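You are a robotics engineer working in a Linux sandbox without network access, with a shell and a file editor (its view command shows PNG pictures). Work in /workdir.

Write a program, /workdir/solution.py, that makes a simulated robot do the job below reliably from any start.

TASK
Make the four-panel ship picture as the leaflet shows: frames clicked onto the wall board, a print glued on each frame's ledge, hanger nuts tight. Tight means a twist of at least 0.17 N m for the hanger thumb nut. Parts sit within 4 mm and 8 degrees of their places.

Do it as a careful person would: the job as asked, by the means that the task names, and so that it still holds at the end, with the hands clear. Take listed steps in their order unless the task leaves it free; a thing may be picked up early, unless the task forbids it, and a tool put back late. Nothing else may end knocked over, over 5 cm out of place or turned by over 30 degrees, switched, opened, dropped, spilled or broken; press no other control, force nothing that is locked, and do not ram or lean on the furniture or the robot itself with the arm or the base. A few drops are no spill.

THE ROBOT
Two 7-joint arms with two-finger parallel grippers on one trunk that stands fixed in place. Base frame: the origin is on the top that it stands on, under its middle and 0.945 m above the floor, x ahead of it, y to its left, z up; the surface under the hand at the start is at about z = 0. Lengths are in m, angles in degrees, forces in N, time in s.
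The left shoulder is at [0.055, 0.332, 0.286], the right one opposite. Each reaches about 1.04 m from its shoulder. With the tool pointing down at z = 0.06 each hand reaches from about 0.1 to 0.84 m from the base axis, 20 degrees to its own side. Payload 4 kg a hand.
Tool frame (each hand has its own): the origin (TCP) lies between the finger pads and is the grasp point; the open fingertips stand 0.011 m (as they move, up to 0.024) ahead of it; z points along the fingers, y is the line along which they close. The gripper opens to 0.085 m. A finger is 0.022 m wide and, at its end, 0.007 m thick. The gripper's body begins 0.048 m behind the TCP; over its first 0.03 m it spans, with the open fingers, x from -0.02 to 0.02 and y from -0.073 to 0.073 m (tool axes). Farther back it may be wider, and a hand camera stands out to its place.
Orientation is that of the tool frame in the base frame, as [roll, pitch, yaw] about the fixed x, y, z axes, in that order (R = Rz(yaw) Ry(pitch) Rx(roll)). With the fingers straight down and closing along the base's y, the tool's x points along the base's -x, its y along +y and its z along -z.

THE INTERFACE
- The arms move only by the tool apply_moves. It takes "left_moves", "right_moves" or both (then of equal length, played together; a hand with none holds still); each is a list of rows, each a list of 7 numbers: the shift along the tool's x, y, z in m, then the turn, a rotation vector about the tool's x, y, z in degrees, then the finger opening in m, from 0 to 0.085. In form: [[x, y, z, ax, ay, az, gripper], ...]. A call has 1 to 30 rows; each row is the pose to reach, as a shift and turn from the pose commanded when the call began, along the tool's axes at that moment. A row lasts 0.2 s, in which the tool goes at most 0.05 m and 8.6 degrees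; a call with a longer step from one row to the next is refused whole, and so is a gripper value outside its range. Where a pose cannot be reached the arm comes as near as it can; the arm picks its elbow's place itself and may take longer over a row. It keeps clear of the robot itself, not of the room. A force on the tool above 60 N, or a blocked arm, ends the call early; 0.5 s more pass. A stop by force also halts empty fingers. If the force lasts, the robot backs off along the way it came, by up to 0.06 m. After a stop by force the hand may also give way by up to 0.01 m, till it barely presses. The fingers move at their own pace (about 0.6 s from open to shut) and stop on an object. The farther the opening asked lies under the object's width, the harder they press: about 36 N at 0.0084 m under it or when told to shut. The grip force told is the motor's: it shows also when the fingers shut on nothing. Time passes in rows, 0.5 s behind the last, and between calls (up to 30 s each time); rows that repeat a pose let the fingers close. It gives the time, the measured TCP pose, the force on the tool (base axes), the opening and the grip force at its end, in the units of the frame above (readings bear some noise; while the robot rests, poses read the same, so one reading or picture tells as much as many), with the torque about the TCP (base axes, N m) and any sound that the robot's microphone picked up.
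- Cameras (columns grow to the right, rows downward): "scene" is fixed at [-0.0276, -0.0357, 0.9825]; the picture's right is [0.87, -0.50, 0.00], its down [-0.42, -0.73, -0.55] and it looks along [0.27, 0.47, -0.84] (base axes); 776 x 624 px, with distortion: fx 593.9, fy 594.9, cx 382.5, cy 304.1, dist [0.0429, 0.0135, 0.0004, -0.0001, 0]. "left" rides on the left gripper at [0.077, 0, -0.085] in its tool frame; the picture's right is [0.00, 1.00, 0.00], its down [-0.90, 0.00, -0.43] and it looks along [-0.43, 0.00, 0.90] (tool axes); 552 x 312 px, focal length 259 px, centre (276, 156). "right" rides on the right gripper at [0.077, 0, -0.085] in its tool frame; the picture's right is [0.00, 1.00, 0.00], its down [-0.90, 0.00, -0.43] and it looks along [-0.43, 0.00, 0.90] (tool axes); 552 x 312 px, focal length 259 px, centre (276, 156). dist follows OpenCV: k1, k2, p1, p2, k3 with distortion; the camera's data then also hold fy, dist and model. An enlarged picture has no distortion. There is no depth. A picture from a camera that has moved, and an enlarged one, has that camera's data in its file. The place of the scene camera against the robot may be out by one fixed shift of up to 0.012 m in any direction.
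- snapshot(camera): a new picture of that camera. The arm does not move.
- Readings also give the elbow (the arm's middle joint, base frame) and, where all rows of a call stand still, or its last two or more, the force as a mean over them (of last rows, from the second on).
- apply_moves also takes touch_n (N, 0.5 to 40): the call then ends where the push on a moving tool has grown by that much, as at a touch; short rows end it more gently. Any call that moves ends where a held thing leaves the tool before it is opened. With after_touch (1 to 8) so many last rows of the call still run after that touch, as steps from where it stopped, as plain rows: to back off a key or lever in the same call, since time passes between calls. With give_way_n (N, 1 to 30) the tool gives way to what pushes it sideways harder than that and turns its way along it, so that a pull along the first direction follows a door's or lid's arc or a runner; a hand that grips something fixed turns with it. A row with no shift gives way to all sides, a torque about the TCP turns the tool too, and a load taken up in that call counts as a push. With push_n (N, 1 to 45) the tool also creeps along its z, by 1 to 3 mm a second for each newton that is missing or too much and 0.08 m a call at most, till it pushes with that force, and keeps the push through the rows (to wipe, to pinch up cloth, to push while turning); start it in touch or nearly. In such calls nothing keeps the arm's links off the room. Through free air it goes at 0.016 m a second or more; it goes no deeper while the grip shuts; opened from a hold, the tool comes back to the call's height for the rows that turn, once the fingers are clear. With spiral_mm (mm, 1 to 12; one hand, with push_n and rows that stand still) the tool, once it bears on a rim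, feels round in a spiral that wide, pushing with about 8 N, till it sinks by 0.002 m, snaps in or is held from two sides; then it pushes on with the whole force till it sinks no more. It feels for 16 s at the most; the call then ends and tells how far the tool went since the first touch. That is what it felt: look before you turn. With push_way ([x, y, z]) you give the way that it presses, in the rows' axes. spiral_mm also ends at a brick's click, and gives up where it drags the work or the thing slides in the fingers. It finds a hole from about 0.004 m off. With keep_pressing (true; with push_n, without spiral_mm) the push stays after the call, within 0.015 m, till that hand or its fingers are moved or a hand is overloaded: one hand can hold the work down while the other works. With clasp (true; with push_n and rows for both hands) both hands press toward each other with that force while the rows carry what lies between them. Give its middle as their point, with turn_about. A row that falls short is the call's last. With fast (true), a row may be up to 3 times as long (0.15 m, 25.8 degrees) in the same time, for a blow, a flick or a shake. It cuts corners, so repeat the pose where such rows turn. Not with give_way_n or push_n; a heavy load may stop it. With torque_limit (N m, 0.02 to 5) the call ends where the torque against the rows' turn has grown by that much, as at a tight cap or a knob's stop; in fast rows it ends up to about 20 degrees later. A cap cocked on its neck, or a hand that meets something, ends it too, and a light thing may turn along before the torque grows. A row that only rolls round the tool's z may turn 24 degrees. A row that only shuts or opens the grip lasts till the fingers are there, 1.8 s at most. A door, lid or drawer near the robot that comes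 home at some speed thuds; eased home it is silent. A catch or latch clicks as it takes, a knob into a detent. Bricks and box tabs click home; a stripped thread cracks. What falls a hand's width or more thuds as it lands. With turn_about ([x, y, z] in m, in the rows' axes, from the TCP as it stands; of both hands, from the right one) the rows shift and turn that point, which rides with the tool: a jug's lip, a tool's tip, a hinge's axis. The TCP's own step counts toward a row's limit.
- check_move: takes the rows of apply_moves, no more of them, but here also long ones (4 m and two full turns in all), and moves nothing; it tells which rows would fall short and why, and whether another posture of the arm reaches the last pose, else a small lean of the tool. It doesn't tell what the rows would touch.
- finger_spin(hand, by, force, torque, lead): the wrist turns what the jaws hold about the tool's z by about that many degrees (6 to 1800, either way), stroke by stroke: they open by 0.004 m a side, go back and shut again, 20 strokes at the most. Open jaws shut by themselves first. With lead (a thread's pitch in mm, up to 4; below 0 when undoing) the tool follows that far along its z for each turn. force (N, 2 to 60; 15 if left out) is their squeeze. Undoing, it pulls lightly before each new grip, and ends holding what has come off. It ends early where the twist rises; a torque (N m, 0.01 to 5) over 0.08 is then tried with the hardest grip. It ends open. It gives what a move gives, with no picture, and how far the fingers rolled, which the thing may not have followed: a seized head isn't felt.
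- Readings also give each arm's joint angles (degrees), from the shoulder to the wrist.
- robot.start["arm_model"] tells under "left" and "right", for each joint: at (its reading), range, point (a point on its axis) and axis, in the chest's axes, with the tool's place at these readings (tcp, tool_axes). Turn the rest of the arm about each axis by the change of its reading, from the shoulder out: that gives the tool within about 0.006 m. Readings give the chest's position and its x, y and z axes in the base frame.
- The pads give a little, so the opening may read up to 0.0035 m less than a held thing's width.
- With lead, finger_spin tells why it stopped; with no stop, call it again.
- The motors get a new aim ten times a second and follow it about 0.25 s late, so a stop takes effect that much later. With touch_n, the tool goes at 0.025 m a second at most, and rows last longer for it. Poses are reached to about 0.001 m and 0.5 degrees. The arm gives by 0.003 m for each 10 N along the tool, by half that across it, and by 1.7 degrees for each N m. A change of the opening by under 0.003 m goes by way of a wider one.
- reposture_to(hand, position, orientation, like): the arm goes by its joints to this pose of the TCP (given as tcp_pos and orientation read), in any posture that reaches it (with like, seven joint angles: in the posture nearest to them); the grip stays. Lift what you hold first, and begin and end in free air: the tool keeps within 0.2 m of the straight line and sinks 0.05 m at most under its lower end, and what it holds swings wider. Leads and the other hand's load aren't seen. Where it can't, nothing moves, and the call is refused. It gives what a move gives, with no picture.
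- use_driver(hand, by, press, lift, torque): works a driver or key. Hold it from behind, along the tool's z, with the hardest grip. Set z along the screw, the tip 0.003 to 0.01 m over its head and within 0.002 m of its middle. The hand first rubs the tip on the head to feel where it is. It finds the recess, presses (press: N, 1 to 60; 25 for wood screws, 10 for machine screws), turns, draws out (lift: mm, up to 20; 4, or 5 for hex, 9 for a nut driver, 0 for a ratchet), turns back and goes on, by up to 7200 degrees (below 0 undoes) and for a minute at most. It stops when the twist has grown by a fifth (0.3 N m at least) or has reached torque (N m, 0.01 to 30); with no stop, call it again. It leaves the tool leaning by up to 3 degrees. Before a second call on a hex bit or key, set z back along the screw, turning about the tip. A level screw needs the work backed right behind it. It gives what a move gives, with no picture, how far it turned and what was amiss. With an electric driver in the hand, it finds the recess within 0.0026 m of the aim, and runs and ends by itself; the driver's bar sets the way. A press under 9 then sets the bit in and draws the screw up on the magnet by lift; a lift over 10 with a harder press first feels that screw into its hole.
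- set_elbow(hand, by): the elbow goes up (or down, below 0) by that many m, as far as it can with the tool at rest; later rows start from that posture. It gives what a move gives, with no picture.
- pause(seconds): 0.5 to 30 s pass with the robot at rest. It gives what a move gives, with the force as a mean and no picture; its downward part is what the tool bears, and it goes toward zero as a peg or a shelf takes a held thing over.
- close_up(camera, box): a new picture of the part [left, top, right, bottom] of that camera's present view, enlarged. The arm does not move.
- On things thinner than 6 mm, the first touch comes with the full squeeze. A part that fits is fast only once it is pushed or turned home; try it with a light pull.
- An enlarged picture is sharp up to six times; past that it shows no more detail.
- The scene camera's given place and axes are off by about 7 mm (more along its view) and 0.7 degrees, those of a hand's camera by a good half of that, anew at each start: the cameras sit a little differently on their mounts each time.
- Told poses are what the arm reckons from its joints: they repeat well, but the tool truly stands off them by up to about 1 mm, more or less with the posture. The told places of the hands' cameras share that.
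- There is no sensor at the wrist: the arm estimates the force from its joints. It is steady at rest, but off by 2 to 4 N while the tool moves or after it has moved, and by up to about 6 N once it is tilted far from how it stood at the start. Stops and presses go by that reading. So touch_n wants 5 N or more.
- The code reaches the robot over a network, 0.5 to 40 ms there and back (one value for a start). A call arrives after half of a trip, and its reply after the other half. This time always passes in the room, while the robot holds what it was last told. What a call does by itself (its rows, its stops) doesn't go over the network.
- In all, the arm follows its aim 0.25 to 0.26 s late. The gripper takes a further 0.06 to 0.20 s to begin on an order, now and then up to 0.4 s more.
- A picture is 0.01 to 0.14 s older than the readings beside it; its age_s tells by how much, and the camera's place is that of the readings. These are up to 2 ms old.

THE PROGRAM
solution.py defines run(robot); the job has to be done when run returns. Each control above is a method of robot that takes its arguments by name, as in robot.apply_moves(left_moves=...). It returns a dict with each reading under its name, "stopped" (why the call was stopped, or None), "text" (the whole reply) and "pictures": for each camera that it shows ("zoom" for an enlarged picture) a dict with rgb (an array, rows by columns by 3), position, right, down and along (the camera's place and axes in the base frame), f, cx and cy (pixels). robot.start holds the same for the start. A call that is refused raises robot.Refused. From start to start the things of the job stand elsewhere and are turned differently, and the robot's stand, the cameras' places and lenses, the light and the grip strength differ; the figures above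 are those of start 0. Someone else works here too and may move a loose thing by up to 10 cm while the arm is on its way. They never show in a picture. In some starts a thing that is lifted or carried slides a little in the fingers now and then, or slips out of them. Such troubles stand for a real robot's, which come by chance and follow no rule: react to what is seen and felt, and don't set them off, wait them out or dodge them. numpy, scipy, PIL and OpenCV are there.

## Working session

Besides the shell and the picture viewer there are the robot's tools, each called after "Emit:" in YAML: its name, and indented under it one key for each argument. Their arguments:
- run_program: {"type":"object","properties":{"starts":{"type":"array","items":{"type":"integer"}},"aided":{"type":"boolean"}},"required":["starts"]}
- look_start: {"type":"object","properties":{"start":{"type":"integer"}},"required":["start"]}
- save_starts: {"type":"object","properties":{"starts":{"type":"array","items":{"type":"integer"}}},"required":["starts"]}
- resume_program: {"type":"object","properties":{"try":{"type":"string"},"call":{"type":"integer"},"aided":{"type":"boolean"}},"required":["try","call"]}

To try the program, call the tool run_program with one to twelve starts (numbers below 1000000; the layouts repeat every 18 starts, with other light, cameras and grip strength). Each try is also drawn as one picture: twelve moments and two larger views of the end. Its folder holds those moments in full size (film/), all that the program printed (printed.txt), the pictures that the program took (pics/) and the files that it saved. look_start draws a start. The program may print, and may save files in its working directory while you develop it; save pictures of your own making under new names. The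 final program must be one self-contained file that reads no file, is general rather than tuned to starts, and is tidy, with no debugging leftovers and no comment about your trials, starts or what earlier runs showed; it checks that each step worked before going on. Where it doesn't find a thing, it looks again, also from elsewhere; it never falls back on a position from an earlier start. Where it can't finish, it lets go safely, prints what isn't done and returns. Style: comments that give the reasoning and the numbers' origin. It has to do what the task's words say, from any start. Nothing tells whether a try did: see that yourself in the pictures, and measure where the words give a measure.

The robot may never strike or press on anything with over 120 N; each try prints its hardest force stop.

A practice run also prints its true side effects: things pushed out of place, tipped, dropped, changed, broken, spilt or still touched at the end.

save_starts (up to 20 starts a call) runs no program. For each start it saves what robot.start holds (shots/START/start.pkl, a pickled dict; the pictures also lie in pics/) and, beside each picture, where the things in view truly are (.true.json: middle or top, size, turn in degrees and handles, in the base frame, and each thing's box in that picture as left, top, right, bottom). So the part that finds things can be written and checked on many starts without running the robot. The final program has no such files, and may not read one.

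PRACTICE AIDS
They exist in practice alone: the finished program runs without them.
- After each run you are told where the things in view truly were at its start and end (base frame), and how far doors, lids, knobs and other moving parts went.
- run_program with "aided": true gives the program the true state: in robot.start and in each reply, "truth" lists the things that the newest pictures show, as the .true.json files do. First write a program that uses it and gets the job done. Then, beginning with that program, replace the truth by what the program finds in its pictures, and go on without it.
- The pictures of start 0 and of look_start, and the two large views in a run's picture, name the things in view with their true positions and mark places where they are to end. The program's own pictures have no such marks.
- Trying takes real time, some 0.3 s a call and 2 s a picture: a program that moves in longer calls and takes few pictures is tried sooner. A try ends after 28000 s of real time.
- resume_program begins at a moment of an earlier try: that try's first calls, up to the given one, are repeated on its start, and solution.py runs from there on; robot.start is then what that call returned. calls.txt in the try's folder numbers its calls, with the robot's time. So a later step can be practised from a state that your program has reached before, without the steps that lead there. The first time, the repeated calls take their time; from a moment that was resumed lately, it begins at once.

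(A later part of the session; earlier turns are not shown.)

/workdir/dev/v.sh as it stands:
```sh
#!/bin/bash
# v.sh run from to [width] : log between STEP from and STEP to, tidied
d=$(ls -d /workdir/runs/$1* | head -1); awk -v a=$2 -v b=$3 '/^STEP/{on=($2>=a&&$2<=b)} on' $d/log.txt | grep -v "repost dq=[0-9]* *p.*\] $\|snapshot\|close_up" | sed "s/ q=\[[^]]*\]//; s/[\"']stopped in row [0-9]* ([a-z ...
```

```bash
cd /workdir; cat src/40_vision.py src/50_scout.py
```

```text
# ---------------------------------------------------------------- reading pictures

def nudge(step):
    """Pose of a shift and a rotation vector, six numbers."""
    return pose_of(step[:3], cv2.Rodrigues(np.radians(step[3:]))[0])


# How far a fit may be expected to change a pose: shifts along and turns about the thing's own axes.
SLIDING = np.array([0.01, 0.01, 0, 0, 0, 10])
LOOSE = np.array([0.01, 0.01, 0.01, 10, 10, 10])


def finger_boxes(tool, opening):
    """Boxes (pose, size) round the pads and their links, with 3 mm to spare."""
    half, tip = opening / 2, tip_ahead(opening)
    return [(tool @ shift(0, side * y, z), size) for side in (1, -1) for y, z, size in (
        (half + 0.005, tip - 0.025, (0.028, 0.015, 0.056)), (half + 0.022, tip - 0.065, (0.04, 0.055, 0.06)))]


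class Match:
    """Points on a thing's edges, and the lines in one picture that they were found on."""

    def __init__(self, view, points, pixels, across, scale):
        self.view, self.points, self.pixels, self.across = view, points, pixels, across
        self.scale = scale  # pixels a metre
        self.weights = np.ones(len(points))

    def misses(self, pose, mount=None):
        return ((self.view.pixels(carry(pose, self.points), mount) - self.pixels) * self.across).sum(1)

    def errors(self, pose, mount=None):
        """Weighted misses. The arm's own error shifts a whole picture by some 0.3 mm: that is let off."""
        errors = self.misses(pose, mount) * self.weights
        slopes = self.across * self.weights[:, None] * 0.0003 * self.scale
        slip = np.linalg.solve(slopes.T @ slopes + np.eye(2), slopes.T @ errors)
        return np.r_[errors - slopes @ slip, slip]


def adjust(matches, pose, freedom):
    """The pose near the given one that fits the matches best."""
    def errors(step):
        moved = pose @ nudge(step * freedom)
        return np.concatenate([step] + [m.errors(moved) for m in matches])

    return pose @ nudge(least_squares(errors, np.zeros(6), method="lm").x * freedom)


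class View:
    """A picture of a hand camera."""

    def __init__(self, picture, arm):
        self.rgb = picture["rgb"].astype(np.float32)
        axes = Rotation.from_matrix(np.column_stack([picture[k] for k in ("right", "down", "along")]))
        self.told = pose_of(picture["position"], axes.as_matrix())
        self.focal, self.centre = picture["f"], np.array([picture["cx"], picture["cy"]]) - 0.5
        self.arm, self.tool = arm, self.told @ inverse(CAMERA)
        self.fingers = finger_boxes(self.tool, arm.opening)
        self.load = [] if arm.held is None else [(self.tool @ arm.held.pose, arm.held.size + 0.006)]

    @property
    def eye(self):
        return (self.told @ self.arm.mount)[:3, 3]

    def pixels(self, points, mount=None):
        seen = carry(inverse(self.told @ (self.arm.mount if mount is None else mount)), points)
        return self.centre + self.focal * seen[..., :2] / np.maximum(seen[..., 2:], 1e-3)

    def sample(self, image, pixels):
        pixels = pixels.astype(np.float32)
        return cv2.remap(image, pixels[..., 0], pixels[..., 1], cv2.INTER_LINEAR, borderMode=cv2.BORDER_REPLICATE)

    def shows(self, points, things=()):
        """Whether points are in the picture, and hidden neither by the hand nor by the things."""
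        pixels = self.pixels(points)
        shown = ((pixels > 2) & (pixels < np.array(self.rgb.shape[1::-1]) - 3)).all(-1)
        for pose, size in self.fingers + self.load + [(t.pose, t.size - 0.001) for t in things]:
            eye = carry(inverse(pose), self.eye)
            way = carry(inverse(pose), points) - eye + 1e-9
            a, b = ((side * np.array(size) / 2 - eye) / way for side in (-1, 1))
            shown &= np.maximum(np.minimum(a, b).max(-1), 0) > np.minimum(np.maximum(a, b).min(-1), 1)
        return shown

    def colours(self, points):
        """Red - green, green - blue and brightness at points, all against the bench's colour."""
        rgb = (self.sample(self.rgb, self.pixels(points)) + 4) / self.arm.tint
        bright = rgb.mean(-1)
        return (rgb[..., 0] - rgb[..., 1]) / bright, (rgb[..., 1] - rgb[..., 2]) / bright, bright

    def plan(self, z, step, things=()):
        """A level grid of points over the bench, and which of them show something else than the things."""
        x, y = np.meshgrid(np.arange(-0.08, 0.66, step), self.eye[1] + np.arange(-0.4, 0.4, step))
        points = np.dstack([x, y, np.full(x.shape, z)])
        return points, self.shows(self.eye + (points - self.eye) * self.eye[2] / (self.eye[2] - z), things)

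    def bench_colour(self):
        """The commonest hue at the bench's height is the bench's own."""
        points, shown = self.plan(0, 0.008)
        rgb = self.sample(self.rgb, self.pixels(points))[shown] + 4
        hue = np.diff(np.log(rgb))
        count = (norm(hue[:, None] - hue[None, ::11]) < 0.03).sum(0)
        return np.median(rgb[norm(hue - hue[::11][count.argmax()]) < 0.04], 0)

    def candidates(self, kind, things):
        """(contrast, pose) wherever a patch of the kind's shape and colour stands out, best first."""
        step = np.clip(kind.radius / 20, 0.0016, 0.005)
        points, shown = self.plan(kind.rests_at + kind.loops[0][1], step, things)
        rating = kind.colour(*self.colours(points))
        rating = np.where(shown, rating, np.median(rating[shown])).astype(np.float32)
        half = int((kind.radius + 0.012) / step) + 1
        rating = cv2.copyMakeBorder(rating, *[half] * 4, cv2.BORDER_CONSTANT, value=float(np.median(rating)))
        yaws = np.arange(0, kind.period, np.clip(np.degrees(1.2 * step / kind.radius), 1.5, 15))
        contrast = []
        for yaw in yaws:
            patch, around = np.zeros((2, 2 * half + 1, 2 * half + 1), np.uint8)
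            for i, (corners, _, _) in sorted(enumerate(kind.loops), key=lambda l: -np.ptp(l[1][0])):
                outline = np.int32((corners @ turn("z", yaw)[:2, :2].T / step + half) * 16)
                cv2.fillPoly(patch, [outline], int(i == 0), shift=4)
            around = cv2.dilate(patch, np.ones((3, 3)), iterations=int(0.008 / step) + 1) - patch
            contrast.append(cv2.matchTemplate(rating, np.float32(patch / patch.sum() - around / around.sum()), cv2.TM_CCORR))
        best = np.max(contrast, 0)
        peaks = np.argwhere((best == ndimage.maximum_filter(best, int(kind.size[:2].min() / step))) & (best > 0.3))
        return sorted(((best[i, j], flat(*points[i, j, :2], kind.rests_at + kind.size[2] / 2,
                                         yaws[np.argmax([c[i, j] for c in contrast])]))
                       for i, j in peaks), key=lambda c: -c[0])

    def edges(self, kind, pose, things):
        """Points and directions, in its own frame, of the thing's edges that show."""
        points, tangents = kind.edges(carry(inverse(pose), self.eye), self.focal)
        shown = self.shows(carry(pose, points), things)
        return points[shown], tangents[shown]

    def profiles(self, kind, pose, reach, things):
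        """Samples across the thing's visible edges, as far as reach to each side.

        Gives the edge points as a Match, the offsets in pixels and the contrast at each of them.
        """
        points, tangents = self.edges(kind, pose, things)
        if len(points) < 12:
            raise Trouble("the %s is not in sight" % kind.name)
        pixels = self.pixels(carry(pose, points))
        along = self.pixels(carry(pose, points + 1e-4 * tangents)) - pixels
        across = along[:, ::-1] * [1, -1] / norm(along)[:, None]
        scale = self.focal / np.median(norm(carry(pose, points) - self.eye))
        step = max(reach * scale / 15, 0.25)
        offsets, blur = np.arange(-15, 16) * step, max(step, 0.8)
        colours = self.sample(cv2.GaussianBlur(self.rgb, (0, 0), blur),
                              pixels[:, None] + offsets[:, None] * across[:, None])
        colours = ndimage.gaussian_filter1d(colours, 0.5 / step, axis=1, mode="nearest") if step < 1 else colours
        contrast = norm(np.gradient(colours, axis=1)) * blur / step / (colours.mean((1, 2))[:, None] + 40)
        return Match(self, points, pixels, across, scale), offsets, contrast

    def match(self, kind, pose, reach, freedom=LOOSE, things=()):
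        """Finds a thing's edges within reach of where the pose has them.

        Gives the match, the pose that fits it, and the share of the edges that were found there.
        """
        freedom = freedom * [1, 1, 1, 1, 1, kind is not BOTTLE]  # its turn does not show
        # First all shifts and turns are tried, which does not get caught on single wrong edges.
        unit = np.array([1, 1, 0, 0, 0, np.degrees(1 / kind.radius)]) * (freedom > 0)
        grid = np.array(list(itertools.product(range(-9, 10), range(-9, 10), range(-5, 6))))
        while True:
            match, offsets, contrast = self.profiles(kind, pose, 1.5 * reach, things)
            steps = np.diag(unit * reach / 9)[[0, 1, 5]]
            slopes = np.array([match.misses(pose @ nudge(s)) for s in steps]) / (offsets[1] - offsets[0])
            index = np.clip(np.rint(grid @ slopes).astype(int) + 15, 0, 30)
            score = np.tanh(contrast / 0.08)[np.arange(len(contrast)), index].sum(1)
            pose = pose @ nudge(grid[score.argmax()] @ steps)
            reach /= 3
            if reach < max(0.001, 1.5 / match.scale):
                break
        # Then each point goes to the clearest edge close by, and outliers count less and less.
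        for reach in (0.002, 0.001, 0.001, 0.0005):
            match, offsets, contrast = self.profiles(kind, pose, reach, things)
            left, middle, right = contrast[:, :-2], contrast[:, 1:-1], contrast[:, 2:]
            clear = np.tanh(middle / 0.05) * (middle > left) * (middle >= right)
            near = 1 / (1 + (4 * offsets[1:-1] / offsets[-1]) ** 2)
            at = np.arange(len(clear)), (clear * near).argmax(1)
            bend = np.minimum(left - 2 * middle + right, -1e-9)[at]
            found = offsets[1:-1][at[1]] + (offsets[1] - offsets[0]) * np.clip((left - right)[at] / bend / 2, -1, 1)
            match.pixels = match.pixels + found[:, None] * match.across
            # Neighbouring points err together: a picture counts as 30 of them, each good to half a pixel.
            match.weights = clear[at] * near[at[1]] * 2 * np.sqrt(30 / max(len(found), 60))
            pose = adjust([match], pose, freedom)
        good = (np.abs(match.misses(pose)) < offsets[-1] / 3) & (clear[at] > 0.3)
        return match, pose, good.mean()

    def motif(self, pose):
        """Which print lies there, and its pose with y to the sky, which is the bluer end."""
        x, y = np.meshgrid(np.linspace(-0.025, 0.025, 13), np.linspace(-0.06, 0.06, 30))
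        red, yellow, bright = self.colours(carry(pose, np.dstack([x, y, np.full(x.shape, 0.0025)])))
        if np.median(yellow[:8]) < np.median(yellow[-8:]):
            pose, bright = pose @ turn("z", 180), bright[::-1]
        # The ship covers 28 % of the stern print and 10 % of the bow print. The middle of the rock
        # print is darker than its sky, that of the wave print half as bright again.
        ship = (red > 0.2).mean()
        dark = np.median(bright[11:18]) < 1.15 * np.median(bright[20:])
        return ("stern" if ship > 0.19 else "bow" if ship > 0.045 else "rock" if dark else "wave") + " print", pose


# ---------------------------------------------------------------- finding things

SIGHT = shift(0.077, 0, -0.085) @ turn("y", -15.5)  # a line of sight that passes well over the fingertips
SUPPORTS = np.array([0, 0.01, 0.014, 0.018, 0.036])  # bench, hanger rest, board, print rest, frames on the board
SURE = 0.55  # share of its edges by which a thing counts as seen; wrong fits stay under a half
PRINTS = ["rock print", "bow print", "stern print", "wave print"]  # the leaflet's row, studs on top


class Scout:
    """Keeps the room's picture of the bench true, by the hand cameras."""

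    def __init__(self, room):
        self.room = room
        self.middle = 0.0  # of the job, along the bench
        self.sheet = []  # the leaflet, once it is seen: it hides things and shows pictures of others
        self.extent = []  # where the job's things were first seen
        self.tints = {arm: [] for arm in room.arms}

    def look(self, point, distance, arms=None, bearings=None, lean=0):
        """Takes a camera to where it sees the point from about that far; gives its arm and bearing."""
        bearings = range(0, 360, 30) if bearings is None else bearings
        choices = list(itertools.product((distance, 0.7 * distance + 0.11), bearings, range(-30, 31, 15)))
        sights = np.array([shift(*point) @ turn("z", b) @ turn("y", t) @ shift(z=d) for d, b, t in choices])
        line = point + np.linspace(0.3, 1, 8)[:, None, None] * (sights[:, :3, 3] - point)
        tall = [t for t in self.room.things if gap(t.pose, shift(*point)) < 0.02]
        hidden = (self.room.distance(line, tall) < 0.005).any(0) & (self.room.leaflet is not None)
        extra = [5 * (d != distance) + 0.4 * abs(t - lean) for d, _, t in choices] + 30 * hidden
        options = []
        for arm in arms or self.room.arms:
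            cost, joints = arm.postures((sights @ DOWN @ inverse(SIGHT))[:, None], arm.opening, arm.load, [arm.other])
            cost += extra + arm.other.cost_of_parking
            options.append((cost.min(), arm, joints[cost.argmin()], choices[cost.argmin()][1]))
        cost, arm, joints, bearing = min(options, key=lambda option: option[0])
        if not np.isfinite(cost):
            raise Trouble("no camera gets a view of (%.2f, %.2f)" % (point[0], point[1]))
        arm.other.park()
        arm.travel(joints)
        return arm, bearing

    def overview(self, x, y, arms=None, bearings=(90, 270)):
        """A wide view in a list, or none if the place is out of reach. Its long side runs across the bench."""
        try:
            arm, _ = self.look(np.array([x, y, 0]), 0.5, arms, bearings)
        except Trouble:
            return []
        view = arm.picture()
        self.tints[arm].append(view.bench_colour())
        arm.tint = np.median(self.tints[arm], 0)
        return [view]

    def sweep(self, x, offsets):
        return [view for offset in offsets for view in self.overview(x, self.middle + offset)]

    def find(self, kind, views, masks, count):
        """The things of a kind that the views show most clearly, none of them in or behind the masks."""
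        seen, found = [], []
        for view in views:
            for contrast, pose in view.candidates(kind, masks + self.sheet)[:count + 2]:
                try:
                    _, pose, share = view.match(kind, pose, 0.004, SLIDING)
                except Trouble:
                    continue
                name, pose = view.motif(pose) if kind is PRINT else (None, pose)
                seen.append((contrast * share, Thing(kind, pose, name)))
        for score, thing in sorted(seen, key=lambda s: -s[0]):
            if score > 0.3 and all(to_box(thing.pose[:3, 3], t.pose, 1.6 * t.size) > 0 for t in found):
                found.append(thing)
        return found[:count]

    def find_leaflet(self, views, board):
        """The leaflet stands behind the board. Its foot gives the distance, its sides the rest."""
        strips = [(contrast, view, pose) for view in views for contrast, pose in view.candidates(LEAFLET_FOOT, [board])
                  if 0.05 < pose[0, 3] - board.pose[0, 3] < 0.3 and abs(pose[1, 3] - board.pose[1, 3]) < 0.12
                  and abs(wrap(yaw_of(pose), 180)) < 15]
        fits = []
        for _, view, pose in sorted(strips, key=lambda strip: -strip[0])[:3]:
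            foot = flat(pose[0, 3] - 0.015, pose[1, 3], 0, wrap(yaw_of(pose), 180))
            fits.append(view.match(LEAFLET, foot @ LEAN, 0.06, np.array([0, 0.05, 0, 0, 0, 0])))
        if fits:
            self.sheet = [Thing(LEAFLET, max(fits, key=lambda fit: fit[2])[1])]
            self.room.leaflet = self.sheet[0].pose @ inverse(LEAN)

    def take_stock(self, views):
        """Lists all things anew, the large ones first: the smaller are not looked for in these."""
        things = self.find(BOARD, views, [], 1)
        if not things:
            raise Trouble("the wall board is not to be seen")
        self.find_leaflet(views, things[0])
        for kind, count in ((PRINT, 4), (FRAME, 4), (BOTTLE, 1), (HANGER, 2), (NUT, 2)):
            things += self.find(kind, views, things, count)
        things += [Thing(PRINT_REST, t.pose @ shift(z=-0.0165)) for t in things if t.kind is PRINT]
        things += self.find(HANGER_REST, views, [t for t in things if t.kind is not HANGER], 1)
        self.room.things = things

    def calibrate(self, arm):
        """Finds how the camera truly sits, from views of the large things from near and far, all round."""
        large = [t for t in self.room.things if t.kind in (BOARD, PRINT, FRAME)]
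        target = min(large, key=lambda t: norm(t.pose[:3, 3] - arm.chain.foot) - 0.25 * (t.kind is BOARD))
        views, used = self.overview(*target.pose[:2, 3], [arm], None), []
        for distance, lean in ((0.3, -15), (0.2, 0), (0.26, 15), (0.2, -15)):
            fresh = [b for b in range(0, 360, 30) if all(abs(wrap(b - u)) > 50 for u in used)]
            try:
                used.append(self.look(target.pose[:3, 3], distance, [arm], fresh, lean)[1])
                views.append(arm.picture())
            except Trouble:
                continue
        for reach in (0.012, 0.004):
            groups = []
            for thing in large:
                shown = [v for v in views if len(v.edges(thing.kind, thing.pose, ())[0]) > 0.3 * len(thing.kind.points)]
                fits = [v.match(thing.kind, thing.pose, reach) for v in shown]
                matches = [match for match, _, share in fits if share > SURE]
                if len(matches) > 1:
                    groups.append((thing.pose, matches))
            if not any(len(matches) > 2 for _, matches in groups):
                raise Trouble("the %s camera could not be calibrated" % arm.side)
            # Unknown are the mount, off by some 5 mm and half a degree, and the things, which lie level.
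            spread = np.array([[0.005, 0.005, 0.005, 0.6, 0.6, 0.6]] + [[0.01, 0.01, 0.0007, 0.1, 0.1, 5]] * len(groups))

            def errors(steps):
                mount, *moves = (nudge(step) for step in steps.reshape(-1, 6) * spread)
                return np.concatenate([steps] + [match.errors(pose @ move, mount)
                                                 for (pose, matches), move in zip(groups, moves) for match in matches])

            arm.mount = nudge(least_squares(errors, np.zeros(spread.size), method="lm").x[:6] * spread[0])
        return views[:1]

    def survey(self, scene):
        """Looks the bench over. The scene camera is aimed at the job, which tells where to begin."""
        self.middle = (scene["position"] - scene["along"] * scene["position"][2] / scene["along"][2])[1]
        views = []
        for offset in (0, -0.3, 0.3):
            views += self.overview(0.27, self.middle + offset)
            boards = self.find(BOARD, views, [], 1)
            if boards:
                self.middle = boards[0].pose[1, 3]
                break
        views += self.sweep(0.27, (0.22, 0.44, -0.22, -0.44))
        self.take_stock(views)
        for arm in sorted(self.room.arms, key=lambda arm: -np.abs(arm.joints - arm.home).max()):
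            views += self.calibrate(arm)
        self.take_stock(views)
        self.extent = [thing.pose for thing in self.room.things]

    @staticmethod
    def settle(thing, matches, pose):
        """A thing that seems nearly level and at the height of a support lies on it; sight is less exact."""
        heights = SUPPORTS + thing.size[2] / 2
        height = heights[np.abs(heights - pose[2, 3]).argmin()]
        if tilt_of(pose) < (3.5 if thing.kind.radius > 0.05 else 6 if len(matches) > 1 else 9) and abs(height - pose[2, 3]) < 0.003:
            return adjust(matches, flat(*pose[:2, 3], height, yaw_of(pose)), SLIDING)
        return pose

    def inspect(self, thing):
        """Whether a close look finds the thing near its last place, at any height; takes its pose if so."""
        kind, around = thing.kind, self.room.over(thing)
        arm, _ = self.look(thing.pose[:3, 3], max(0.2, 1.9 * kind.radius))
        view = arm.picture(kind, thing.pose)
        way, fits = view.eye - thing.pose[:3, 3], []
        for foot in (thing.foot, 0, 0.015, 0.036):
            for half_turn in (0, 180) if kind is HANGER else (0,):
                guess = shift(*way * (foot - thing.foot) / way[2]) @ thing.pose @ turn("z", half_turn)
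                try:
                    fits.append(view.match(kind, view.match(kind, guess, 0.01, LOOSE, around)[1], 0.002, LOOSE, around))
                except Trouble:
                    continue
            if any(share > 0.8 for _, _, share in fits):
                break
        match, pose, share = max(fits, key=lambda fit: fit[2], default=(None, None, 0))
        if share < SURE or not -0.005 < pose[2, 3] - thing.size[2] / 2 < 0.05:
            return False
        thing.pose, thing.doubtful = self.settle(thing, [match], pose), False
        if kind is PRINT:
            thing.name, thing.pose = view.motif(thing.pose)
        return True

    def seek(self, thing):
        """Makes sure of a thing's place. One that is not there is looked for nearby, then all over."""
        if thing.pose is not None and self.inspect(thing):
            return
        self.room.things = [t for t in self.room.things if t is not thing]
        # It may have come to lie on other things; only those that look like it are masked.
        masks = [t for t in self.room.things if t.kind.colour is thing.kind.colour]
        places = [] if thing.pose is None else [(*thing.pose[:2, 3], bearings) for bearings in (None, (0, 180))]
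        places += [(x, self.middle + y, (90, 270)) for x in (0.36, 0.17) for y in (0.55, 0.33, 0.11, -0.11, -0.33, -0.55)]
        for x, y, bearings in places:
            for found in self.find(thing.kind, self.overview(x, y, None, bearings), masks, 2):
                thing.pose = found.pose
                self.room.things.append(thing)
                if self.inspect(thing):
                    return
                self.room.things.remove(thing)
        thing.pose = None
        raise Trouble("the %s is not to be found" % thing.name)
```

```bash
cd /workdir; cat src/60_move.py
```

```text
# ---------------------------------------------------------------- taking things and putting them down

# width is the thing's, wide the opening before, shut the one asked for: the pads press with 4 N for each
# mm of the difference. poses are the tool's choices in the thing's frame. Only a final grip can mount it.
Grip = namedtuple("Grip", "width wide shut poses costs final")
Plan = namedtuple("Plan", "cost arm grip pose joints", defaults=(np.inf, None, None, None, None))
TILT_COST = 0.02  # for each degree squared; a plain move across the bench costs about 10
REGRIP_COST = 25


def pinch(kind, widths, tips, bearings, spots, most_tilt, final=True):
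    """Grips from above, with the fingertips that high over the thing's underside.

    Close to the arm's foot and far from it the hand has to tilt about the line that it closes along.
    Then the lower corners of its 22 mm wide fingertips take that height, and move toward the spot.
    """
    poses, costs = [], []
    for bearing, spot, tilt in itertools.product(bearings, spots, range(-most_tilt, most_tilt + 1, 12)):
        lean = np.sin(np.radians(tilt))
        poses.append(shift(0, spot, tips - kind.size[2] / 2) @ turn("z", bearing)
                     @ shift(-0.016 * lean, 0, 0.011 * abs(lean)) @ turn("y", tilt) @ shift(z=tip_ahead(widths[0])) @ DOWN)
        costs.append(TILT_COST * tilt ** 2 + 200 * abs(spot) * final)
    return Grip(*widths, np.array(poses), np.array(costs), final)


ACROSS, ALONG = (90, 270), (0, 180)
SIDE = shift(z=-0.0025) @ turn("y", 60) @ DOWN  # the bottle's body, with the wrist well over the bench
GRIPS = {
    # Frames take the hardest grip, which clicks them home; a far one is first drawn near by an end wall.
    FRAME: [pinch(FRAME, (0.073, 0.082, 0.0), 0.011, ACROSS, (0, 0.02, -0.02), 36),
            pinch(FRAME, (0.014, 0.04, 0.0), 0.004, ALONG, (0.067, -0.067), 24, False)],
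    # Prints and hangers are thin, so the fingertips go nearly to their undersides.
    PRINT: [pinch(PRINT, (0.058, 0.07, 0.054), 0.0008, ACROSS, (0, 0.025, -0.025), 24)],
    HANGER: [pinch(HANGER, (0.022, 0.036, 0.016), 0.0004, ACROSS, (0, 0.01, -0.01), 48),
             pinch(HANGER, (0.052, 0.066, 0.046), 0.0004, ALONG, (0,), 48, False)],
    NUT: [pinch(NUT, (0.0243, 0.038, 0.018), 0.003, range(15, 360, 30), (0,), 48)],
    BOTTLE: [Grip(0.038, 0.07, 0.0325, turn("z", range(0, 360, 15)) @ SIDE, np.zeros(24), True)],
}


class Mover:
    """Takes things up, carries them and puts them down, with whichever arm does it best."""

    def __init__(self, robot):
        self.room = Room()
        self.arms = [Arm(robot, side, self.room) for side in ("left", "right")]
        self.scout = Scout(self.room)
        self.fitted = {}  # the parts that are on the board, and their poses in its frame

    def choose(self, kind, name=None):
        """The loose thing of that kind and name that lies nearest to the job's middle."""
        def loose(name=None):
            return [t for t in self.room.things if t.kind is kind and t not in self.fitted and name in (None, t.name)]

        for thing in loose():
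            if thing.doubtful or not loose(name):
                self.scout.seek(thing)
        if not loose(name):
            self.scout.seek(Thing(kind, None))
        if not loose(name):
            raise Trouble("the %s is not to be found" % name)
        return min(loose(name), key=lambda t: gap(t.pose, shift(0.25, self.scout.middle)))

    def landings(self, arm, thing, grip, pose, targets):
        """Costs, and joints over each target, for a thing that is held with the tool at that pose in its frame."""
        tools = np.asarray(targets) @ pose
        skip = self.room.under(thing, targets[0]) + list(self.fitted) + [arm.other]
        return arm.postures(np.stack([LIFT @ tools, tools, tools @ BACK], 1), grip.wide, skip=skip)

    def plan(self, thing, pose, targets, final=True, arms=None):
        """The cheapest way to take the thing from that pose to one of the targets."""
        options, best = [], Plan()
        for arm, grip in itertools.product(arms or self.arms, GRIPS[thing.kind]):
            if grip.final or not final:
                tools = pose @ grip.poses
                costs, joints = arm.postures(np.stack([tools @ BACK, tools, LIFT @ tools], 1), grip.wide,
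                                             skip=self.room.under(thing, pose) + [arm.other])
                costs += grip.costs + arm.other.cost_of_parking
                options += [Plan(cost, arm, grip, *rest) for cost, *rest in zip(costs, grip.poses, joints)]
        for option in sorted(options, key=lambda option: option.cost):
            if option.cost >= best.cost:
                break
            cost = option.cost + self.landings(option.arm, thing, option.grip, option.pose, targets)[0].min()
            best = option._replace(cost=cost) if cost < best.cost else best
        return best

    def spots(self, thing, *near):
        """Free places on the bench, each with the poses that the thing can have there; nearest first.

        They lie among the job's things, since nothing is known of the bench beyond them.
        """
        others = [t for t in self.room.things if t is not thing]
        hull = cv2.convexHull(np.float32([pose[:2, 3] for pose in self.scout.extent]))
        corners = np.c_[thing.kind.loops[0][0], np.zeros(len(thing.kind.loops[0][0]))]
        outline = np.vstack([corners + part * (np.roll(corners, 1, 0) - corners) for part in np.arange(0, 1, 0.2)])
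        turns = turn("z", range(0, max(thing.kind.period, 30), 30))
        places = [shift(x, self.scout.middle + y, thing.size[2] / 2)
                  for x in np.arange(0, 0.6, 0.02) for y in np.arange(-0.6, 0.6, 0.02)]
        spots = []
        for place in sorted(places, key=lambda place: sum(gap(place, pose) for pose in near)):
            # A hand points straight down from 0.24 to 0.73 from its arm's foot.
            reach = min(gap(place, shift(*arm.chain.foot)) for arm in self.arms)
            if (0.26 < reach < 0.68 and cv2.pointPolygonTest(hull, tuple(place[:2, 3]), False) > 0
                    and all(gap(place, spot[0]) > 0.08 for spot in spots) and len(spots) < 10):
                points = np.array([carry(place @ each, np.vstack([outline, outline / 2])) for each in turns])
                free = np.min([to_box(points, t.pose, t.size) for t in others] + [self.room.distance(points, [thing])], (0, 2))
                if free.max() > 0.025:
                    spots.append(place @ turns[free > 0.02])
        return spots

    def pick(self, thing, plan):
        """Takes the thing up as planned, after two looks on the way down."""
        arm, grip, matches = plan.arm, plan.grip, []
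        if arm is None:
            raise Trouble("the %s is out of reach" % thing.name)
        thing.doubtful = True
        arm.other.park()
        arm.grip(grip.wide)
        arm.travel(plan.joints)
        for back, reach in ((BACK, 0.006),) if thing.kind is BOTTLE else ((BACK, 0.006), (shift(z=-0.03), 0.002)):
            arm.line(thing.pose @ plan.pose @ back)
            view = arm.picture(thing.kind, thing.pose)
            match, pose, share = view.match(thing.kind, thing.pose, reach, LOOSE, self.room.over(thing))
            if share < SURE:
                raise Trouble("the %s is not where it was" % thing.name)
            matches.append(match)
            thing.pose = Scout.settle(thing, matches, adjust(matches, pose, LOOSE))
            if thing.kind is PRINT and back is BACK:
                name, pose = view.motif(thing.pose)
                if name != thing.name or not np.allclose(pose, thing.pose):
                    raise Trouble("the %s looks different from near" % thing.name)
        if arm.creep(thing.pose @ plan.pose) > 0.002:
            raise Trouble("the fingers met something by the %s" % thing.name)
        arm.grip(grip.shut)
        if not arm.holds(grip):
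            raise Trouble("the %s is not between the fingers" % thing.name)
        self.room.things.remove(thing)
        arm.held, arm.hold, thing.pose = thing, grip, inverse(arm.pose) @ thing.pose
        thing.pose[1, 3] = inverse(plan.pose)[1, 3]  # the fingers centre it
        arm.line(LIFT @ arm.aim)
        return arm

    def carry_to(self, arm, targets):
        """Takes the held thing over the handiest of the targets; gives the number of that one."""
        costs, joints = self.landings(arm, arm.held, arm.hold, inverse(arm.held.pose), targets)
        if not np.isfinite(costs.min()):
            raise Trouble("the %s cannot be brought to its place in this grip" % arm.held.name)
        arm.travel(joints[costs.argmin()])
        return costs.argmin()

    def release(self, arm, opening):
        thing, arm.held = arm.held, None
        thing.pose = arm.pose @ thing.pose
        self.room.things.append(thing)
        arm.grip(opening)

    def set_down(self, arm, targets):
        target = targets[self.carry_to(arm, targets)]
        tool = target @ inverse(arm.held.pose)
        arm.creep(shift(z=-0.01) @ tool)
        thing = arm.held
        self.release(arm, arm.hold.wide)
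        thing.pose, thing.doubtful = target, False
        arm.back_off()

    def fetch(self, thing, targets):
        """Gets the thing into a hand that can bring it to a target, by way of a free spot if that is handier."""
        plan = self.plan(thing, thing.pose, targets)
        for spot in self.spots(thing, thing.pose, targets[0]) if plan.cost > 2 * REGRIP_COST else ():
            onward = np.array([self.plan(thing, pose, targets).cost for pose in spot])
            spot = spot[onward < min(onward.min() + 10, REGRIP_COST * 2)]
            first = self.plan(thing, thing.pose, spot, False) if len(spot) else Plan()
            if first.cost + onward.min() < plan.cost:
                self.set_down(self.pick(thing, first), spot)
                plan = self.plan(thing, thing.pose, targets)
                break
        return self.pick(thing, plan)
```

```bash
cd /workdir; cat src/70_job.py; dev/v.sh 030 7 7
```

```text
# ---------------------------------------------------------------- the job

TRIES = 5  # for each step
# Where a part does not go home, it is offered again this far off: its chamfers catch within 1.5 mm.
NUDGES = 0.0012 * np.array([[0, 0], [0, 0], [1, 0], [-1, 0], [0, 1], [0, -1]])
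# The bottle is taken by its side, and glue comes out with the nozzle down; a second hand takes it by the foot.
FOOT_GRIP = Grip(0.038, 0.06, 0.0325, shift(z=-0.0505) @ turn("z", (90, -90)), np.zeros(2), True)
SIDE_GRIP = GRIPS[BOTTLE][0]._replace(poses=SIDE[None])
NOZZLE = 0.113  # ahead of the TCP in the foot grip
DABS = [(x, y * np.sign(x)) for x in (-0.0265, 0.0265) for y in (-0.045, 0, 0.045)]  # on a frame's long ledges
TIGHT = 0.3  # N m; 0.17 is asked for, the reading is good to 0.1, and the pads slip at 0.44


def on_board(x, y, height):
    """Pose in the board's frame; height counts from the bench."""
    return shift(x, y, height - BOARD.size[2] / 2)


class Job(Mover):
    def __init__(self, robot):
        super().__init__(robot)
        self.scene = robot.start["pictures"]["scene"]
        self.board = self.gluer = self.bottle_home = None
        self.glued = set()
        self.parts = {}  # (kind, x on the board): the part fitted there

    def steps(self):
        """(what, how, ...) in the leaflet's order."""
        steps = [("look the bench over", self.survey)]
        steps += [("click on frame %d" % (i + 1), self.click_frame, x) for i, x in enumerate(SLOTS)]
        steps += [("glue the ledges", self.glue), ("put the glue back", self.put_bottle_back)]
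        for name, x in zip(PRINTS, SLOTS):
            steps += [("lay the " + name, self.lay_print, name, x), ("press the " + name, self.press_print, x)]
        steps += [("put on hanger %d" % (i + 1), self.put_hanger, x) for i, x in enumerate(STUDS)]
        for i, x in enumerate(STUDS):
            steps += [("put on nut %d" % (i + 1), self.put_nut, x), ("tighten nut %d" % (i + 1), self.tighten, x)]
        return steps

    def attempt(self, what, how, *args):
        for tried in range(TRIES):
            try:
                if tried:
                    self.recover()
                how(*args)
                return True
            except Trouble as trouble:
                print("%s: %s" % (what, trouble))
        return False

    def recover(self):
        """Empties both hands and takes them up from the work."""
        for arm in self.arms:
            arm.line(rest=3)
            if arm.held is not None and not arm.holds(arm.hold):
                thing, arm.held = arm.held, None
                thing.pose, thing.doubtful = arm.pose @ thing.pose, True
                thing.pose = flat(*thing.pose[:2, 3], thing.size[2] / 2, yaw_of(thing.pose))
                self.room.things.append(thing)
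            if arm.held is None and arm.squeeze > 3:
                arm.grip(min(arm.opening + 0.01, OPEN))
            if arm.pose[2, 3] < 0.09:
                arm.line((arm.aim @ BACK) if arm.held is None else (LIFT @ arm.aim))
        for arm in self.arms:
            if arm.held is not None and arm.held.kind is BOTTLE:
                self.put_bottle_back()
            elif arm.held is not None:
                self.set_down(arm, np.concatenate(self.spots(arm.held, arm.pose)[:3]))

    def survey(self):
        self.scout.survey(self.scene)
        self.board = self.choose(BOARD)

    # ------------------------------------------------------------ putting parts on the board

    def see_board(self, arm):
        """Whether the board shows where it is thought to be; measures it there, with the frames on it."""
        frames = [(rectangle(*FRAME.size[:2], x, SLOT_Y), 0.036, 0.014) for kind, x in self.parts if kind is FRAME]
        kind = Kind(BOARD.name, BOARD.size, loops=BOARD.loops + frames)
        _, pose, share = arm.picture().match(kind, self.board.pose, 0.005, SLIDING, self.room.over(self.board))
        if share > SURE:
            self.board.pose = pose
            for part, place in self.fitted.items():
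                part.pose = pose @ place
        return share > SURE

    def see_load(self, arm):
        """Measures how the held part sits. Its height and tilt are only believed if it has clearly slid."""
        part = arm.held
        view = arm.picture(part.kind, arm.pose @ part.pose)
        view.load, guess = [], view.tool @ part.pose
        fits = [view.match(part.kind, guess, reach) for reach in (0.003, 0.012)]
        match, pose, share = fits[0] if fits[0][2] > fits[1][2] - 0.1 else fits[1]
        if share < SURE:
            raise Trouble("the %s does not show in the fingers" % part.name)
        change = inverse(guess) @ pose
        if abs(change[2, 3]) < 0.0015 and tilt_of(change) < (2 if part.kind.radius > 0.05 else 5):
            pose = adjust([match], guess, SLIDING)
        part.pose = inverse(view.tool) @ pose

    def offer(self, part, places, clear, force):
        """Brings a part to one of its places on the board, from clear above it, and pushes it down there."""
        arm = self.fetch(part, self.board.pose @ places)
        place = places[self.carry_to(arm, self.board.pose @ places)]
        if not self.see_board(arm):
            self.scout.seek(self.board)
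            place = places[self.carry_to(arm, self.board.pose @ places)]
        for nudge_by in NUDGES:
            self.see_board(arm)
            self.see_load(arm)
            tool = shift(*nudge_by) @ self.board.pose @ place @ inverse(part.pose)
            arm.creep(shift(z=clear) @ tool)
            arm.true_up(shift(z=clear) @ tool)
            arm.creep(shift(z=-clear - 0.006) @ arm.aim, force)
            if abs(arm.pose[2, 3] - tool[2, 3]) < 0.0028:  # a part that is caught stands 5 mm high or more
                return arm, place
            arm.line(LIFT @ tool)
        raise Trouble("the %s does not go home" % part.name)

    def leave(self, arm, place):
        """Lets go of a part that is on the board."""
        part = arm.held
        self.fitted[part] = place
        self.parts[part.kind, place[0, 3]] = part
        self.release(arm, arm.hold.width + 0.005)  # between two frames there is no room for more
        part.pose = self.board.pose @ place
        arm.back_off()

    def click_frame(self, x):
        if (FRAME, x) in self.parts:
            return
        # The clips give way at about 10 N.
        arm, place = self.offer(self.choose(FRAME), on_board(x, SLOT_Y, 0.025) @ turn("z", (0, 180)), 0.012, 18)
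        if "snap" not in arm.text:
            arm.line(rest=5, push_n=25, push_way=(-arm.pose[2, :3]).tolist())
        self.leave(arm, place)

    def lay_print(self, name, x):
        """The fingers come down on the frame's rim with the print just inside it; it drops the last 4 mm."""
        if (PRINT, x) in self.parts:
            return
        arm, _ = self.offer(self.choose(PRINT, name), on_board(x, SLOT_Y, 0.0377)[None], 0.008, 6)
        self.leave(arm, on_board(x, SLOT_Y, 0.0338))

    def feel(self, part, opening, force):
        """Sets the fingertips on a part's top and gives the arm, and how much higher that is than it should be."""
        grip = pinch(part.kind, (opening,) * 3, part.size[2], range(0, 360, 30), (0,), 48)
        tools, plans = part.pose @ grip.poses, []
        for arm in self.arms:
            costs, joints = arm.postures(np.stack([LIFT @ tools, tools], 1), opening,
                                         skip=[self.board, *self.fitted, arm.other])
            costs += grip.costs + arm.other.cost_of_parking
            plans.append(Plan(costs.min(), arm, grip, tools[costs.argmin()], joints[costs.argmin()]))
        cost, arm, _, tool, joints = min(plans, key=lambda plan: plan.cost)
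        if not np.isfinite(cost):
            raise Trouble("the %s is out of reach" % part.name)
        arm.other.park()
        arm.travel(joints)
        arm.line(shift(z=0.012) @ tool, opening)
        arm.creep(shift(z=-0.006) @ tool, force)
        return arm, arm.pose[2, 3] - tool[2, 3]

    def press_print(self, x):
        part = self.parts[PRINT, x]
        arm, high = self.feel(part, 0.036, 6)
        arm.line(rest=10, push_n=10, push_way=(-arm.pose[2, :3]).tolist())
        arm.line(LIFT @ arm.aim)
        if high > 0.002:
            raise Trouble("the %s lies %.1f mm high" % (part.name, 1000 * high))

    def put_hanger(self, x):
        """Its middle hole, 4 mm off its middle, goes over the stud, the small one over the pin."""
        if (HANGER, x) in self.parts:
            return
        self.leave(*self.offer(self.choose(HANGER), on_board(x, STUD_Y + 0.004, 0.016)[None], 0.022, 6))

    def put_nut(self, x):
        """It slides over the stud's tip till it meets the thread, 6 mm above the hanger."""
        if (NUT, x) in self.parts:
            return
        self.leave(*self.offer(self.choose(NUT), on_board(x, STUD_Y, 0.031) @ turn("z", range(0, 360, 30)), 0.012, 6))

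    def tighten(self, x):
        """Runs the nut down in strokes as long as wrist and room allow, then tightens it with the hardest grip."""
        nut, grip = self.parts[NUT, x], GRIPS[NUT][0]
        self.fitted[nut] = self.fitted[nut] @ shift(z=0.025 - nut.pose[2, 3])
        nut.pose = self.board.pose @ self.fitted[nut]
        plans = []
        for arm, stroke in itertools.product(self.arms, (150, 120, 90, 60, 30)):
            tools = nut.pose @ turn("z", np.arange(0, -stroke - 1, -15)) @ grip.poses[:, None]
            costs, joints = arm.postures(np.concatenate([LIFT @ tools[:, :1], tools], 1), grip.wide,
                                         skip=[self.board, *self.fitted, arm.other])
            costs += grip.costs + arm.other.cost_of_parking + 2000 / stroke
            plans.append((Plan(costs.min(), arm, grip, grip.poses[costs.argmin()], joints[costs.argmin()]), stroke))
        (cost, arm, _, pose, joints), stroke = min(plans, key=lambda plan: plan[0].cost)
        if not np.isfinite(cost):
            raise Trouble("no hand can turn the nut")
        arm.other.park()
        arm.grip(grip.wide)
        arm.travel(joints)
        self.see_board(arm)
        if arm.creep(nut.pose @ pose) > 0.002:
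            raise Trouble("the fingers met something by the nut")

        def sweep(angles, **options):
            """Clockwise about the stud, and down with its 1 mm pitch."""
            return arm.through([nut.pose @ flat(0, 0, -angle / 360000, -angle) @ pose for angle in angles], **options)

        angles = np.linspace(0, stroke, stroke // 8 + 2)
        for _ in range(8 * 360 // stroke):  # it takes six turns
            arm.grip(grip.shut)
            if not arm.holds(grip):
                raise Trouble("the nut is not between the fingers")
            stopped = sweep(angles[1:], torque_limit=0.15)
            reached = -yaw_of(inverse(nut.pose) @ arm.aim @ inverse(pose))
            arm.grip(grip.wide)
            if sweep(np.r_[angles[angles < reached - 1][::-1], 0]):
                raise Trouble("the fingers met something by the nut")
            if stopped:
                slack = arm.twist
                arm.grip(0.0)
                for angle in range(3, 31, 3):
                    sweep([angle])
                    if arm.twist - slack > TIGHT:
                        break
                tight = arm.twist - slack > TIGHT
                arm.grip(grip.wide)
                if tight:
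                    break
                arm.line(nut.pose @ pose)
        else:
            raise Trouble("the nut does not get tight")
        arm.line(LIFT @ arm.aim)
        arm, high = self.feel(nut, 0.01, 6)
        arm.line(LIFT @ arm.aim)
        if high > 0.002:
            raise Trouble("the nut is stuck %.1f mm over the hanger" % (1000 * high))

    # ------------------------------------------------------------ gluing

    def hand_over(self, giver, grip):
        """The other hand takes the bottle in that grip, in free air between the arms; the nozzle points sideways."""
        bottle, taker, far = giver.held, giver.other, shift(z=-0.13)
        outward = np.sign(self.gluer.other.chain.foot[1])
        meetings = np.array([shift(x, y, z) @ turn("z", outward * bearing) @ turn("y", dip) @ turn("z", roll)
                             for x, y, z, bearing, dip, roll in itertools.product(
                                 (0.3, 0.38), (-0.05, 0.05), (0.25, 0.35), (60, 90, 120), (90, 115), (140, 180, 220))])
        tools = meetings @ inverse(bottle.pose)
        costs, giving = giver.postures(np.stack([tools, tools @ far], 1), grip.wide, skip=[taker])
        plans = []
        for pose in grip.poses:
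            more, taking = taker.postures(np.stack([meetings @ pose @ far, meetings @ pose], 1), grip.wide, skip=[giver])
            best = (costs + more).argmin()
            plans.append((costs[best] + more[best], pose, giving[best], taking[best]))
        cost, pose, giving, taking = min(plans, key=lambda plan: plan[0])
        if not np.isfinite(cost):
            raise Trouble("the hands find no place to meet")
        giver.travel(giving)
        taker.grip(grip.wide)
        taker.travel(taking)
        taker.line(giver.pose @ bottle.pose @ pose @ shift(z=-0.05))
        if taker.creep(giver.pose @ bottle.pose @ pose, 8) < 0.003:
            taker.grip(grip.shut)
        if not taker.holds(grip):
            taker.grip(grip.wide)
            taker.line(taker.aim @ far)
            taker.park()
            raise Trouble("the %s hand did not get the bottle" % taker.side)
        taker.held, taker.hold, bottle.pose, giver.held = bottle, grip, inverse(pose), None
        giver.grip(giver.hold.wide)
        giver.line(giver.aim @ far)
        giver.park()

    def nozzle_plan(self, arm, x):
        """How the arm best holds the nozzle to a frame's ledges: pose is that of the tool at the frame's middle.

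        The fingers centre the bottle along the line that they close along, so that should cross the ledge.
        """
        choices = list(itertools.product(range(0, 360, 45), (0, 15, -15, 30, -30)))
        poses = np.array([turn("z", b) @ turn("y", tilt) @ shift(z=NOZZLE) @ DOWN for b, tilt in choices])
        points = [on_board(x, SLOT_Y, 0.09)] + [on_board(x + u, SLOT_Y + v, 0.031) for u, v in DABS]
        costs, joints = arm.postures(self.board.pose @ points @ poses[:, None], FOOT_GRIP.width, skip=[arm.other])
        costs += [10 * abs(np.cos(np.radians(b))) + 2 * TILT_COST * tilt ** 2 for b, tilt in choices]
        return Plan(costs.min(), arm, FOOT_GRIP, poses[costs.argmin()], joints[costs.argmin()])

    def glue(self):
        bottle = self.choose(BOTTLE)
        plans = [self.plan(bottle, bottle.pose, [bottle.pose], arms=[arm.other]) for arm in self.arms]
        costs = [plan.cost + sum(self.nozzle_plan(arm, x).cost for x in SLOTS) for arm, plan in zip(self.arms, plans)]
        if not np.isfinite(min(costs)):
            raise Trouble("the glue cannot be brought to the frames")
        arm = self.gluer = self.arms[np.argmin(costs)]
        plan = plans[np.argmin(costs)]
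        bottle.pose = bottle.pose @ plan.pose @ inverse(SIDE)  # it is round: count its turn from the grip
        try:
            self.pick(bottle, plan._replace(pose=SIDE))
        finally:
            if self.bottle_home is None and arm.other.held is bottle:
                self.bottle_home = level(inverse(LIFT) @ arm.other.aim @ bottle.pose)
        self.hand_over(arm.other, FOOT_GRIP)
        for x in SLOTS:
            if x not in self.glued:
                self.dab(arm, x)
                self.glued.add(x)

    def dab(self, arm, x):
        """The nozzle leaves a dab wherever it touches."""
        plan = self.nozzle_plan(arm, x)
        arm.travel(plan.joints)
        self.see_board(arm)
        for u, v in DABS:
            tool = self.board.pose @ on_board(x + u, SLOT_Y + v, 0.031) @ plan.pose
            arm.line(shift(z=0.012) @ tool)
            arm.creep(shift(z=-0.006) @ tool, 5)
            arm.line(shift(z=0.012) @ tool)
        arm.line(LIFT @ arm.aim)
        arm.picture(FRAME, self.parts[FRAME, x].pose)

    def put_bottle_back(self):
        if self.gluer.held is not None:
            self.hand_over(self.gluer, SIDE_GRIP)
        if self.gluer.other.held is not None:
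            self.set_down(self.gluer.other, [self.bottle_home])

    def finish(self):
        try:
            self.recover()
            for arm in self.arms:
                arm.park()
        except Trouble as trouble:
            print("clearing the hands: %s" % trouble)


def run(robot):
    job = Job(robot)
    steps = job.steps()
    while steps and job.attempt(*steps[0]):
        steps.pop(0)
    job.finish()
    print("Not done: " + "; ".join(step[0] for step in steps) if steps else "The ship picture is finished.")
STEP 7 lay the rock print call 237 t 428
    ~pick rock print at [0.481,0.13,0.02] left cost 17 tilt 0 final True
  #240 l t=435 1r[0,0,0,0,0,0,70.0]  p=[155.8,589.9,368.1] f=[-0.1,-0.1,1.4] w=70.7 gf=0.1 
  #243 l t=442 1r[0.1,-0.3,0,0,0,0,70.0]  p=[480.9,130.3,118.3] f=[-1.0,0.4,1.5] w=70.7 gf=0.0 
    ~pick print n=90 share=1.00 d=[0.5,1.3,0.0] r=[-0.1,-1.4,0.0] | vs truth [0.4,-0.3,-0.5] yaw 0.1 tilt 1/0
PRINT lay the rock print: the rock print looks different from near
  #245 l t=444 4r[0,0,0,0,0,0,70.0]  p=[480.9,130.3,118.3] f=[-0.9,0.6,1.2] w=70.7 gf=0.0 
  #246 r t=445 4r[0,0,0,0,0,0,70.0]  p=[156.8,-589.4,368.1] f=[-0.8,0.8,0.2] w=70.4 gf=0.1 
    ~inspect print n=106 share=0.97 d=[0.2,-1.0,0.4] r=[-0.2,0.5,0.0] | vs truth [-0.7,-0.5,-0.1] yaw 0.1 tilt 1/0
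    ~inspect print n=106 share=0.96 d=[0,0,0.0] r=[0,0,0.0] | vs truth [-0.7,-0.5,-0.1] yaw 0.1 tilt 1/0
    ~pick rock print at [0.481,0.13,0.02] left cost 8 tilt 0 final True
  #249 l t=451 1r[0,0,0,0,0,0,70.0]  p=[456.2,85.3,118.0] f=[0.5,1.5,-0.3] w=70.7 gf=0.1 
  #251 l t=457 1r[0.1,-0.3,0,0,0,0,70.0]  p=[481.7,129.7,118.2] f=[-0.2,0.9,1.9] w=70.7 gf=0.0 
    ~pick print n=90 share=1.00 d=[0.1,0.9,0.0] r=[-0.1,-1.6,-0.0] | vs truth [0.2,-0.6,-0.5] yaw 0.1 tilt 2/0
PRINT lay the rock print: the rock print looks different from near
  #253 l t=459 4r[0,0,0,0,0,0,70.0]  p=[481.7,129.6,118.1] f=[0.4,0.5,1.2] w=70.7 gf=0.1 
  #254 r t=460 4r[0,0,0,0,0,0,70.0]  p=[156.8,-589.4,368.1] f=[-0.3,-0.9,-1.4] w=70.4 gf=0.0 
    ~inspect print n=106 share=0.98 d=[-0.3,-0.7,0.5] r=[-0.1,1.8,0.0] | vs truth [-0.6,-0.3,0.0] yaw 0.1 tilt 2/0
    ~inspect print n=106 share=0.98 d=[0,0.1,0.1] r=[0.0,-0.4,0.0] | vs truth [-0.6,-0.3,0.1] yaw 0.1 tilt 1/0
    ~pick rock print at [0.482,0.13,0.02] left cost 8 tilt 0 final True
  #257 l t=466 1r[0,0,0,0,0,0,70.0]  p=[455.8,85.2,118.7] f=[0.2,1.8,1.9] w=70.7 gf=0.0 
  #259 l t=472 1r[0.1,-0.3,0,0,0,0,70.0]  p=[481.4,130.7,118.5] f=[1.7,-1.0,1.2] w=70.7 gf=0.1 
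    ~pick print n=90 share=1.00 d=[0.3,0.7,-0.1] r=[-0.1,-1.3,-0.0] | vs truth [0.3,-0.4,-0.6] yaw 0.1 tilt 1/0
PRINT lay the rock print: the rock print looks different from near
  #261 l t=474 4r[0,0,0,0,0,0,70.0]  p=[481.5,130.6,118.5] f=[1.3,0,0.8] w=70.7 gf=0.1 
  #262 r t=475 4r[0,0,0,0,0,0,70.0]  p=[156.8,-589.4,368.1] f=[0.7,-1.8,-1.5] w=70.4 gf=0.0 
    ~inspect print n=106 share=0.97 d=[-0.3,-0.6,0.3] r=[0,0.9,0.1] | vs truth [-0.4,-0.1,-0.2] yaw 0.1 tilt 1/0
    ~inspect print n=106 share=0.96 d=[0,0,0.0] r=[0,-0.1,-0.0] | vs truth [-0.4,-0.1,-0.2] yaw 0.1 tilt 1/0
    ~pick rock print at [0.482,0.13,0.02] left cost 8 tilt 0 final True
  #265 l t=481 1r[0,0,0,0,0,0,70.0]  p=[456.3,85.5,118.2] f=[-1.3,0.3,0.6] w=70.7 gf=0.1 
  #267 l t=487 1r[0.1,-0.3,0,0,0,0,70.0]  p=[481.6,129.7,118.3] f=[-0.7,-1.1,1.4] w=70.7 gf=0.1 
    ~pick print n=90 share=1.00 d=[0.6,0.9,0.0] r=[0,-1.4,-0.0] | vs truth [0.5,-0.6,-0.5] yaw 0.1 tilt 1/0
PRINT lay the rock print: the rock print looks different from near
  #269 l t=489 4r[0,0,0,0,0,0,70.0]  p=[481.6,129.6,118.3] f=[-0.3,-0.7,1.2] w=70.7 gf=0.1 
  #270 r t=490 4r[0,0,0,0,0,0,70.0]  p=[156.8,-589.4,368.1] f=[-0.1,-0.6,-1.3] w=70.4 gf=0.1 
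    ~inspect print n=106 share=1.00 d=[-0.1,-1.1,0.6] r=[0.1,0.7,0.0] | vs truth [-0.7,-0.5,0.1] yaw 0.1 tilt 1/0
    ~inspect print n=106 share=0.99 d=[0,0,0.0] r=[0,-0.1,-0.0] | vs truth [-0.7,-0.5,0.2] yaw 0.1 tilt 1/0
    ~pick rock print at [0.482,0.13,0.02] left cost 8 tilt 0 final True
  #273 l t=496 1r[0,0,0,0,0,0,70.0]  p=[456.5,84.7,118.2] f=[-0.2,1.6,0.8] w=70.7 gf=0.1 
  #275 l t=502 1r[0.1,-0.3,0,0,0,0,70.0]  p=[481.5,130.2,117.9] f=[1.2,-0.2,1.1] w=70.7 gf=0.0 
    ~pick print n=90 share=1.00 d=[0,0.9,0.1] r=[-0.1,-1.6,0.0] | vs truth [0.4,-0.3,-0.4] yaw 0.1 tilt 2/0
PRINT lay the rock print: the rock print looks different from near
FAILED
  #277 l t=504 4r[0,0,0,0,0,0,70.0]  p=[481.5,130.2,117.9] f=[0.8,-0.2,1.1] w=70.7 gf=0.0 
  #278 r t=505 4r[0,0,0,0,0,0,70.0]  p=[156.8,-589.4,368.1] f=[-0.3,0.4,-1.0] w=70.4 gf=0.0 
    ~on board: [('box',-134,-19,25,0,0),('box',44,-18,25,-180,0),('box',-45,-18,25,0,0),('box',133,-18,25,-180,0)]
END 7 21
```

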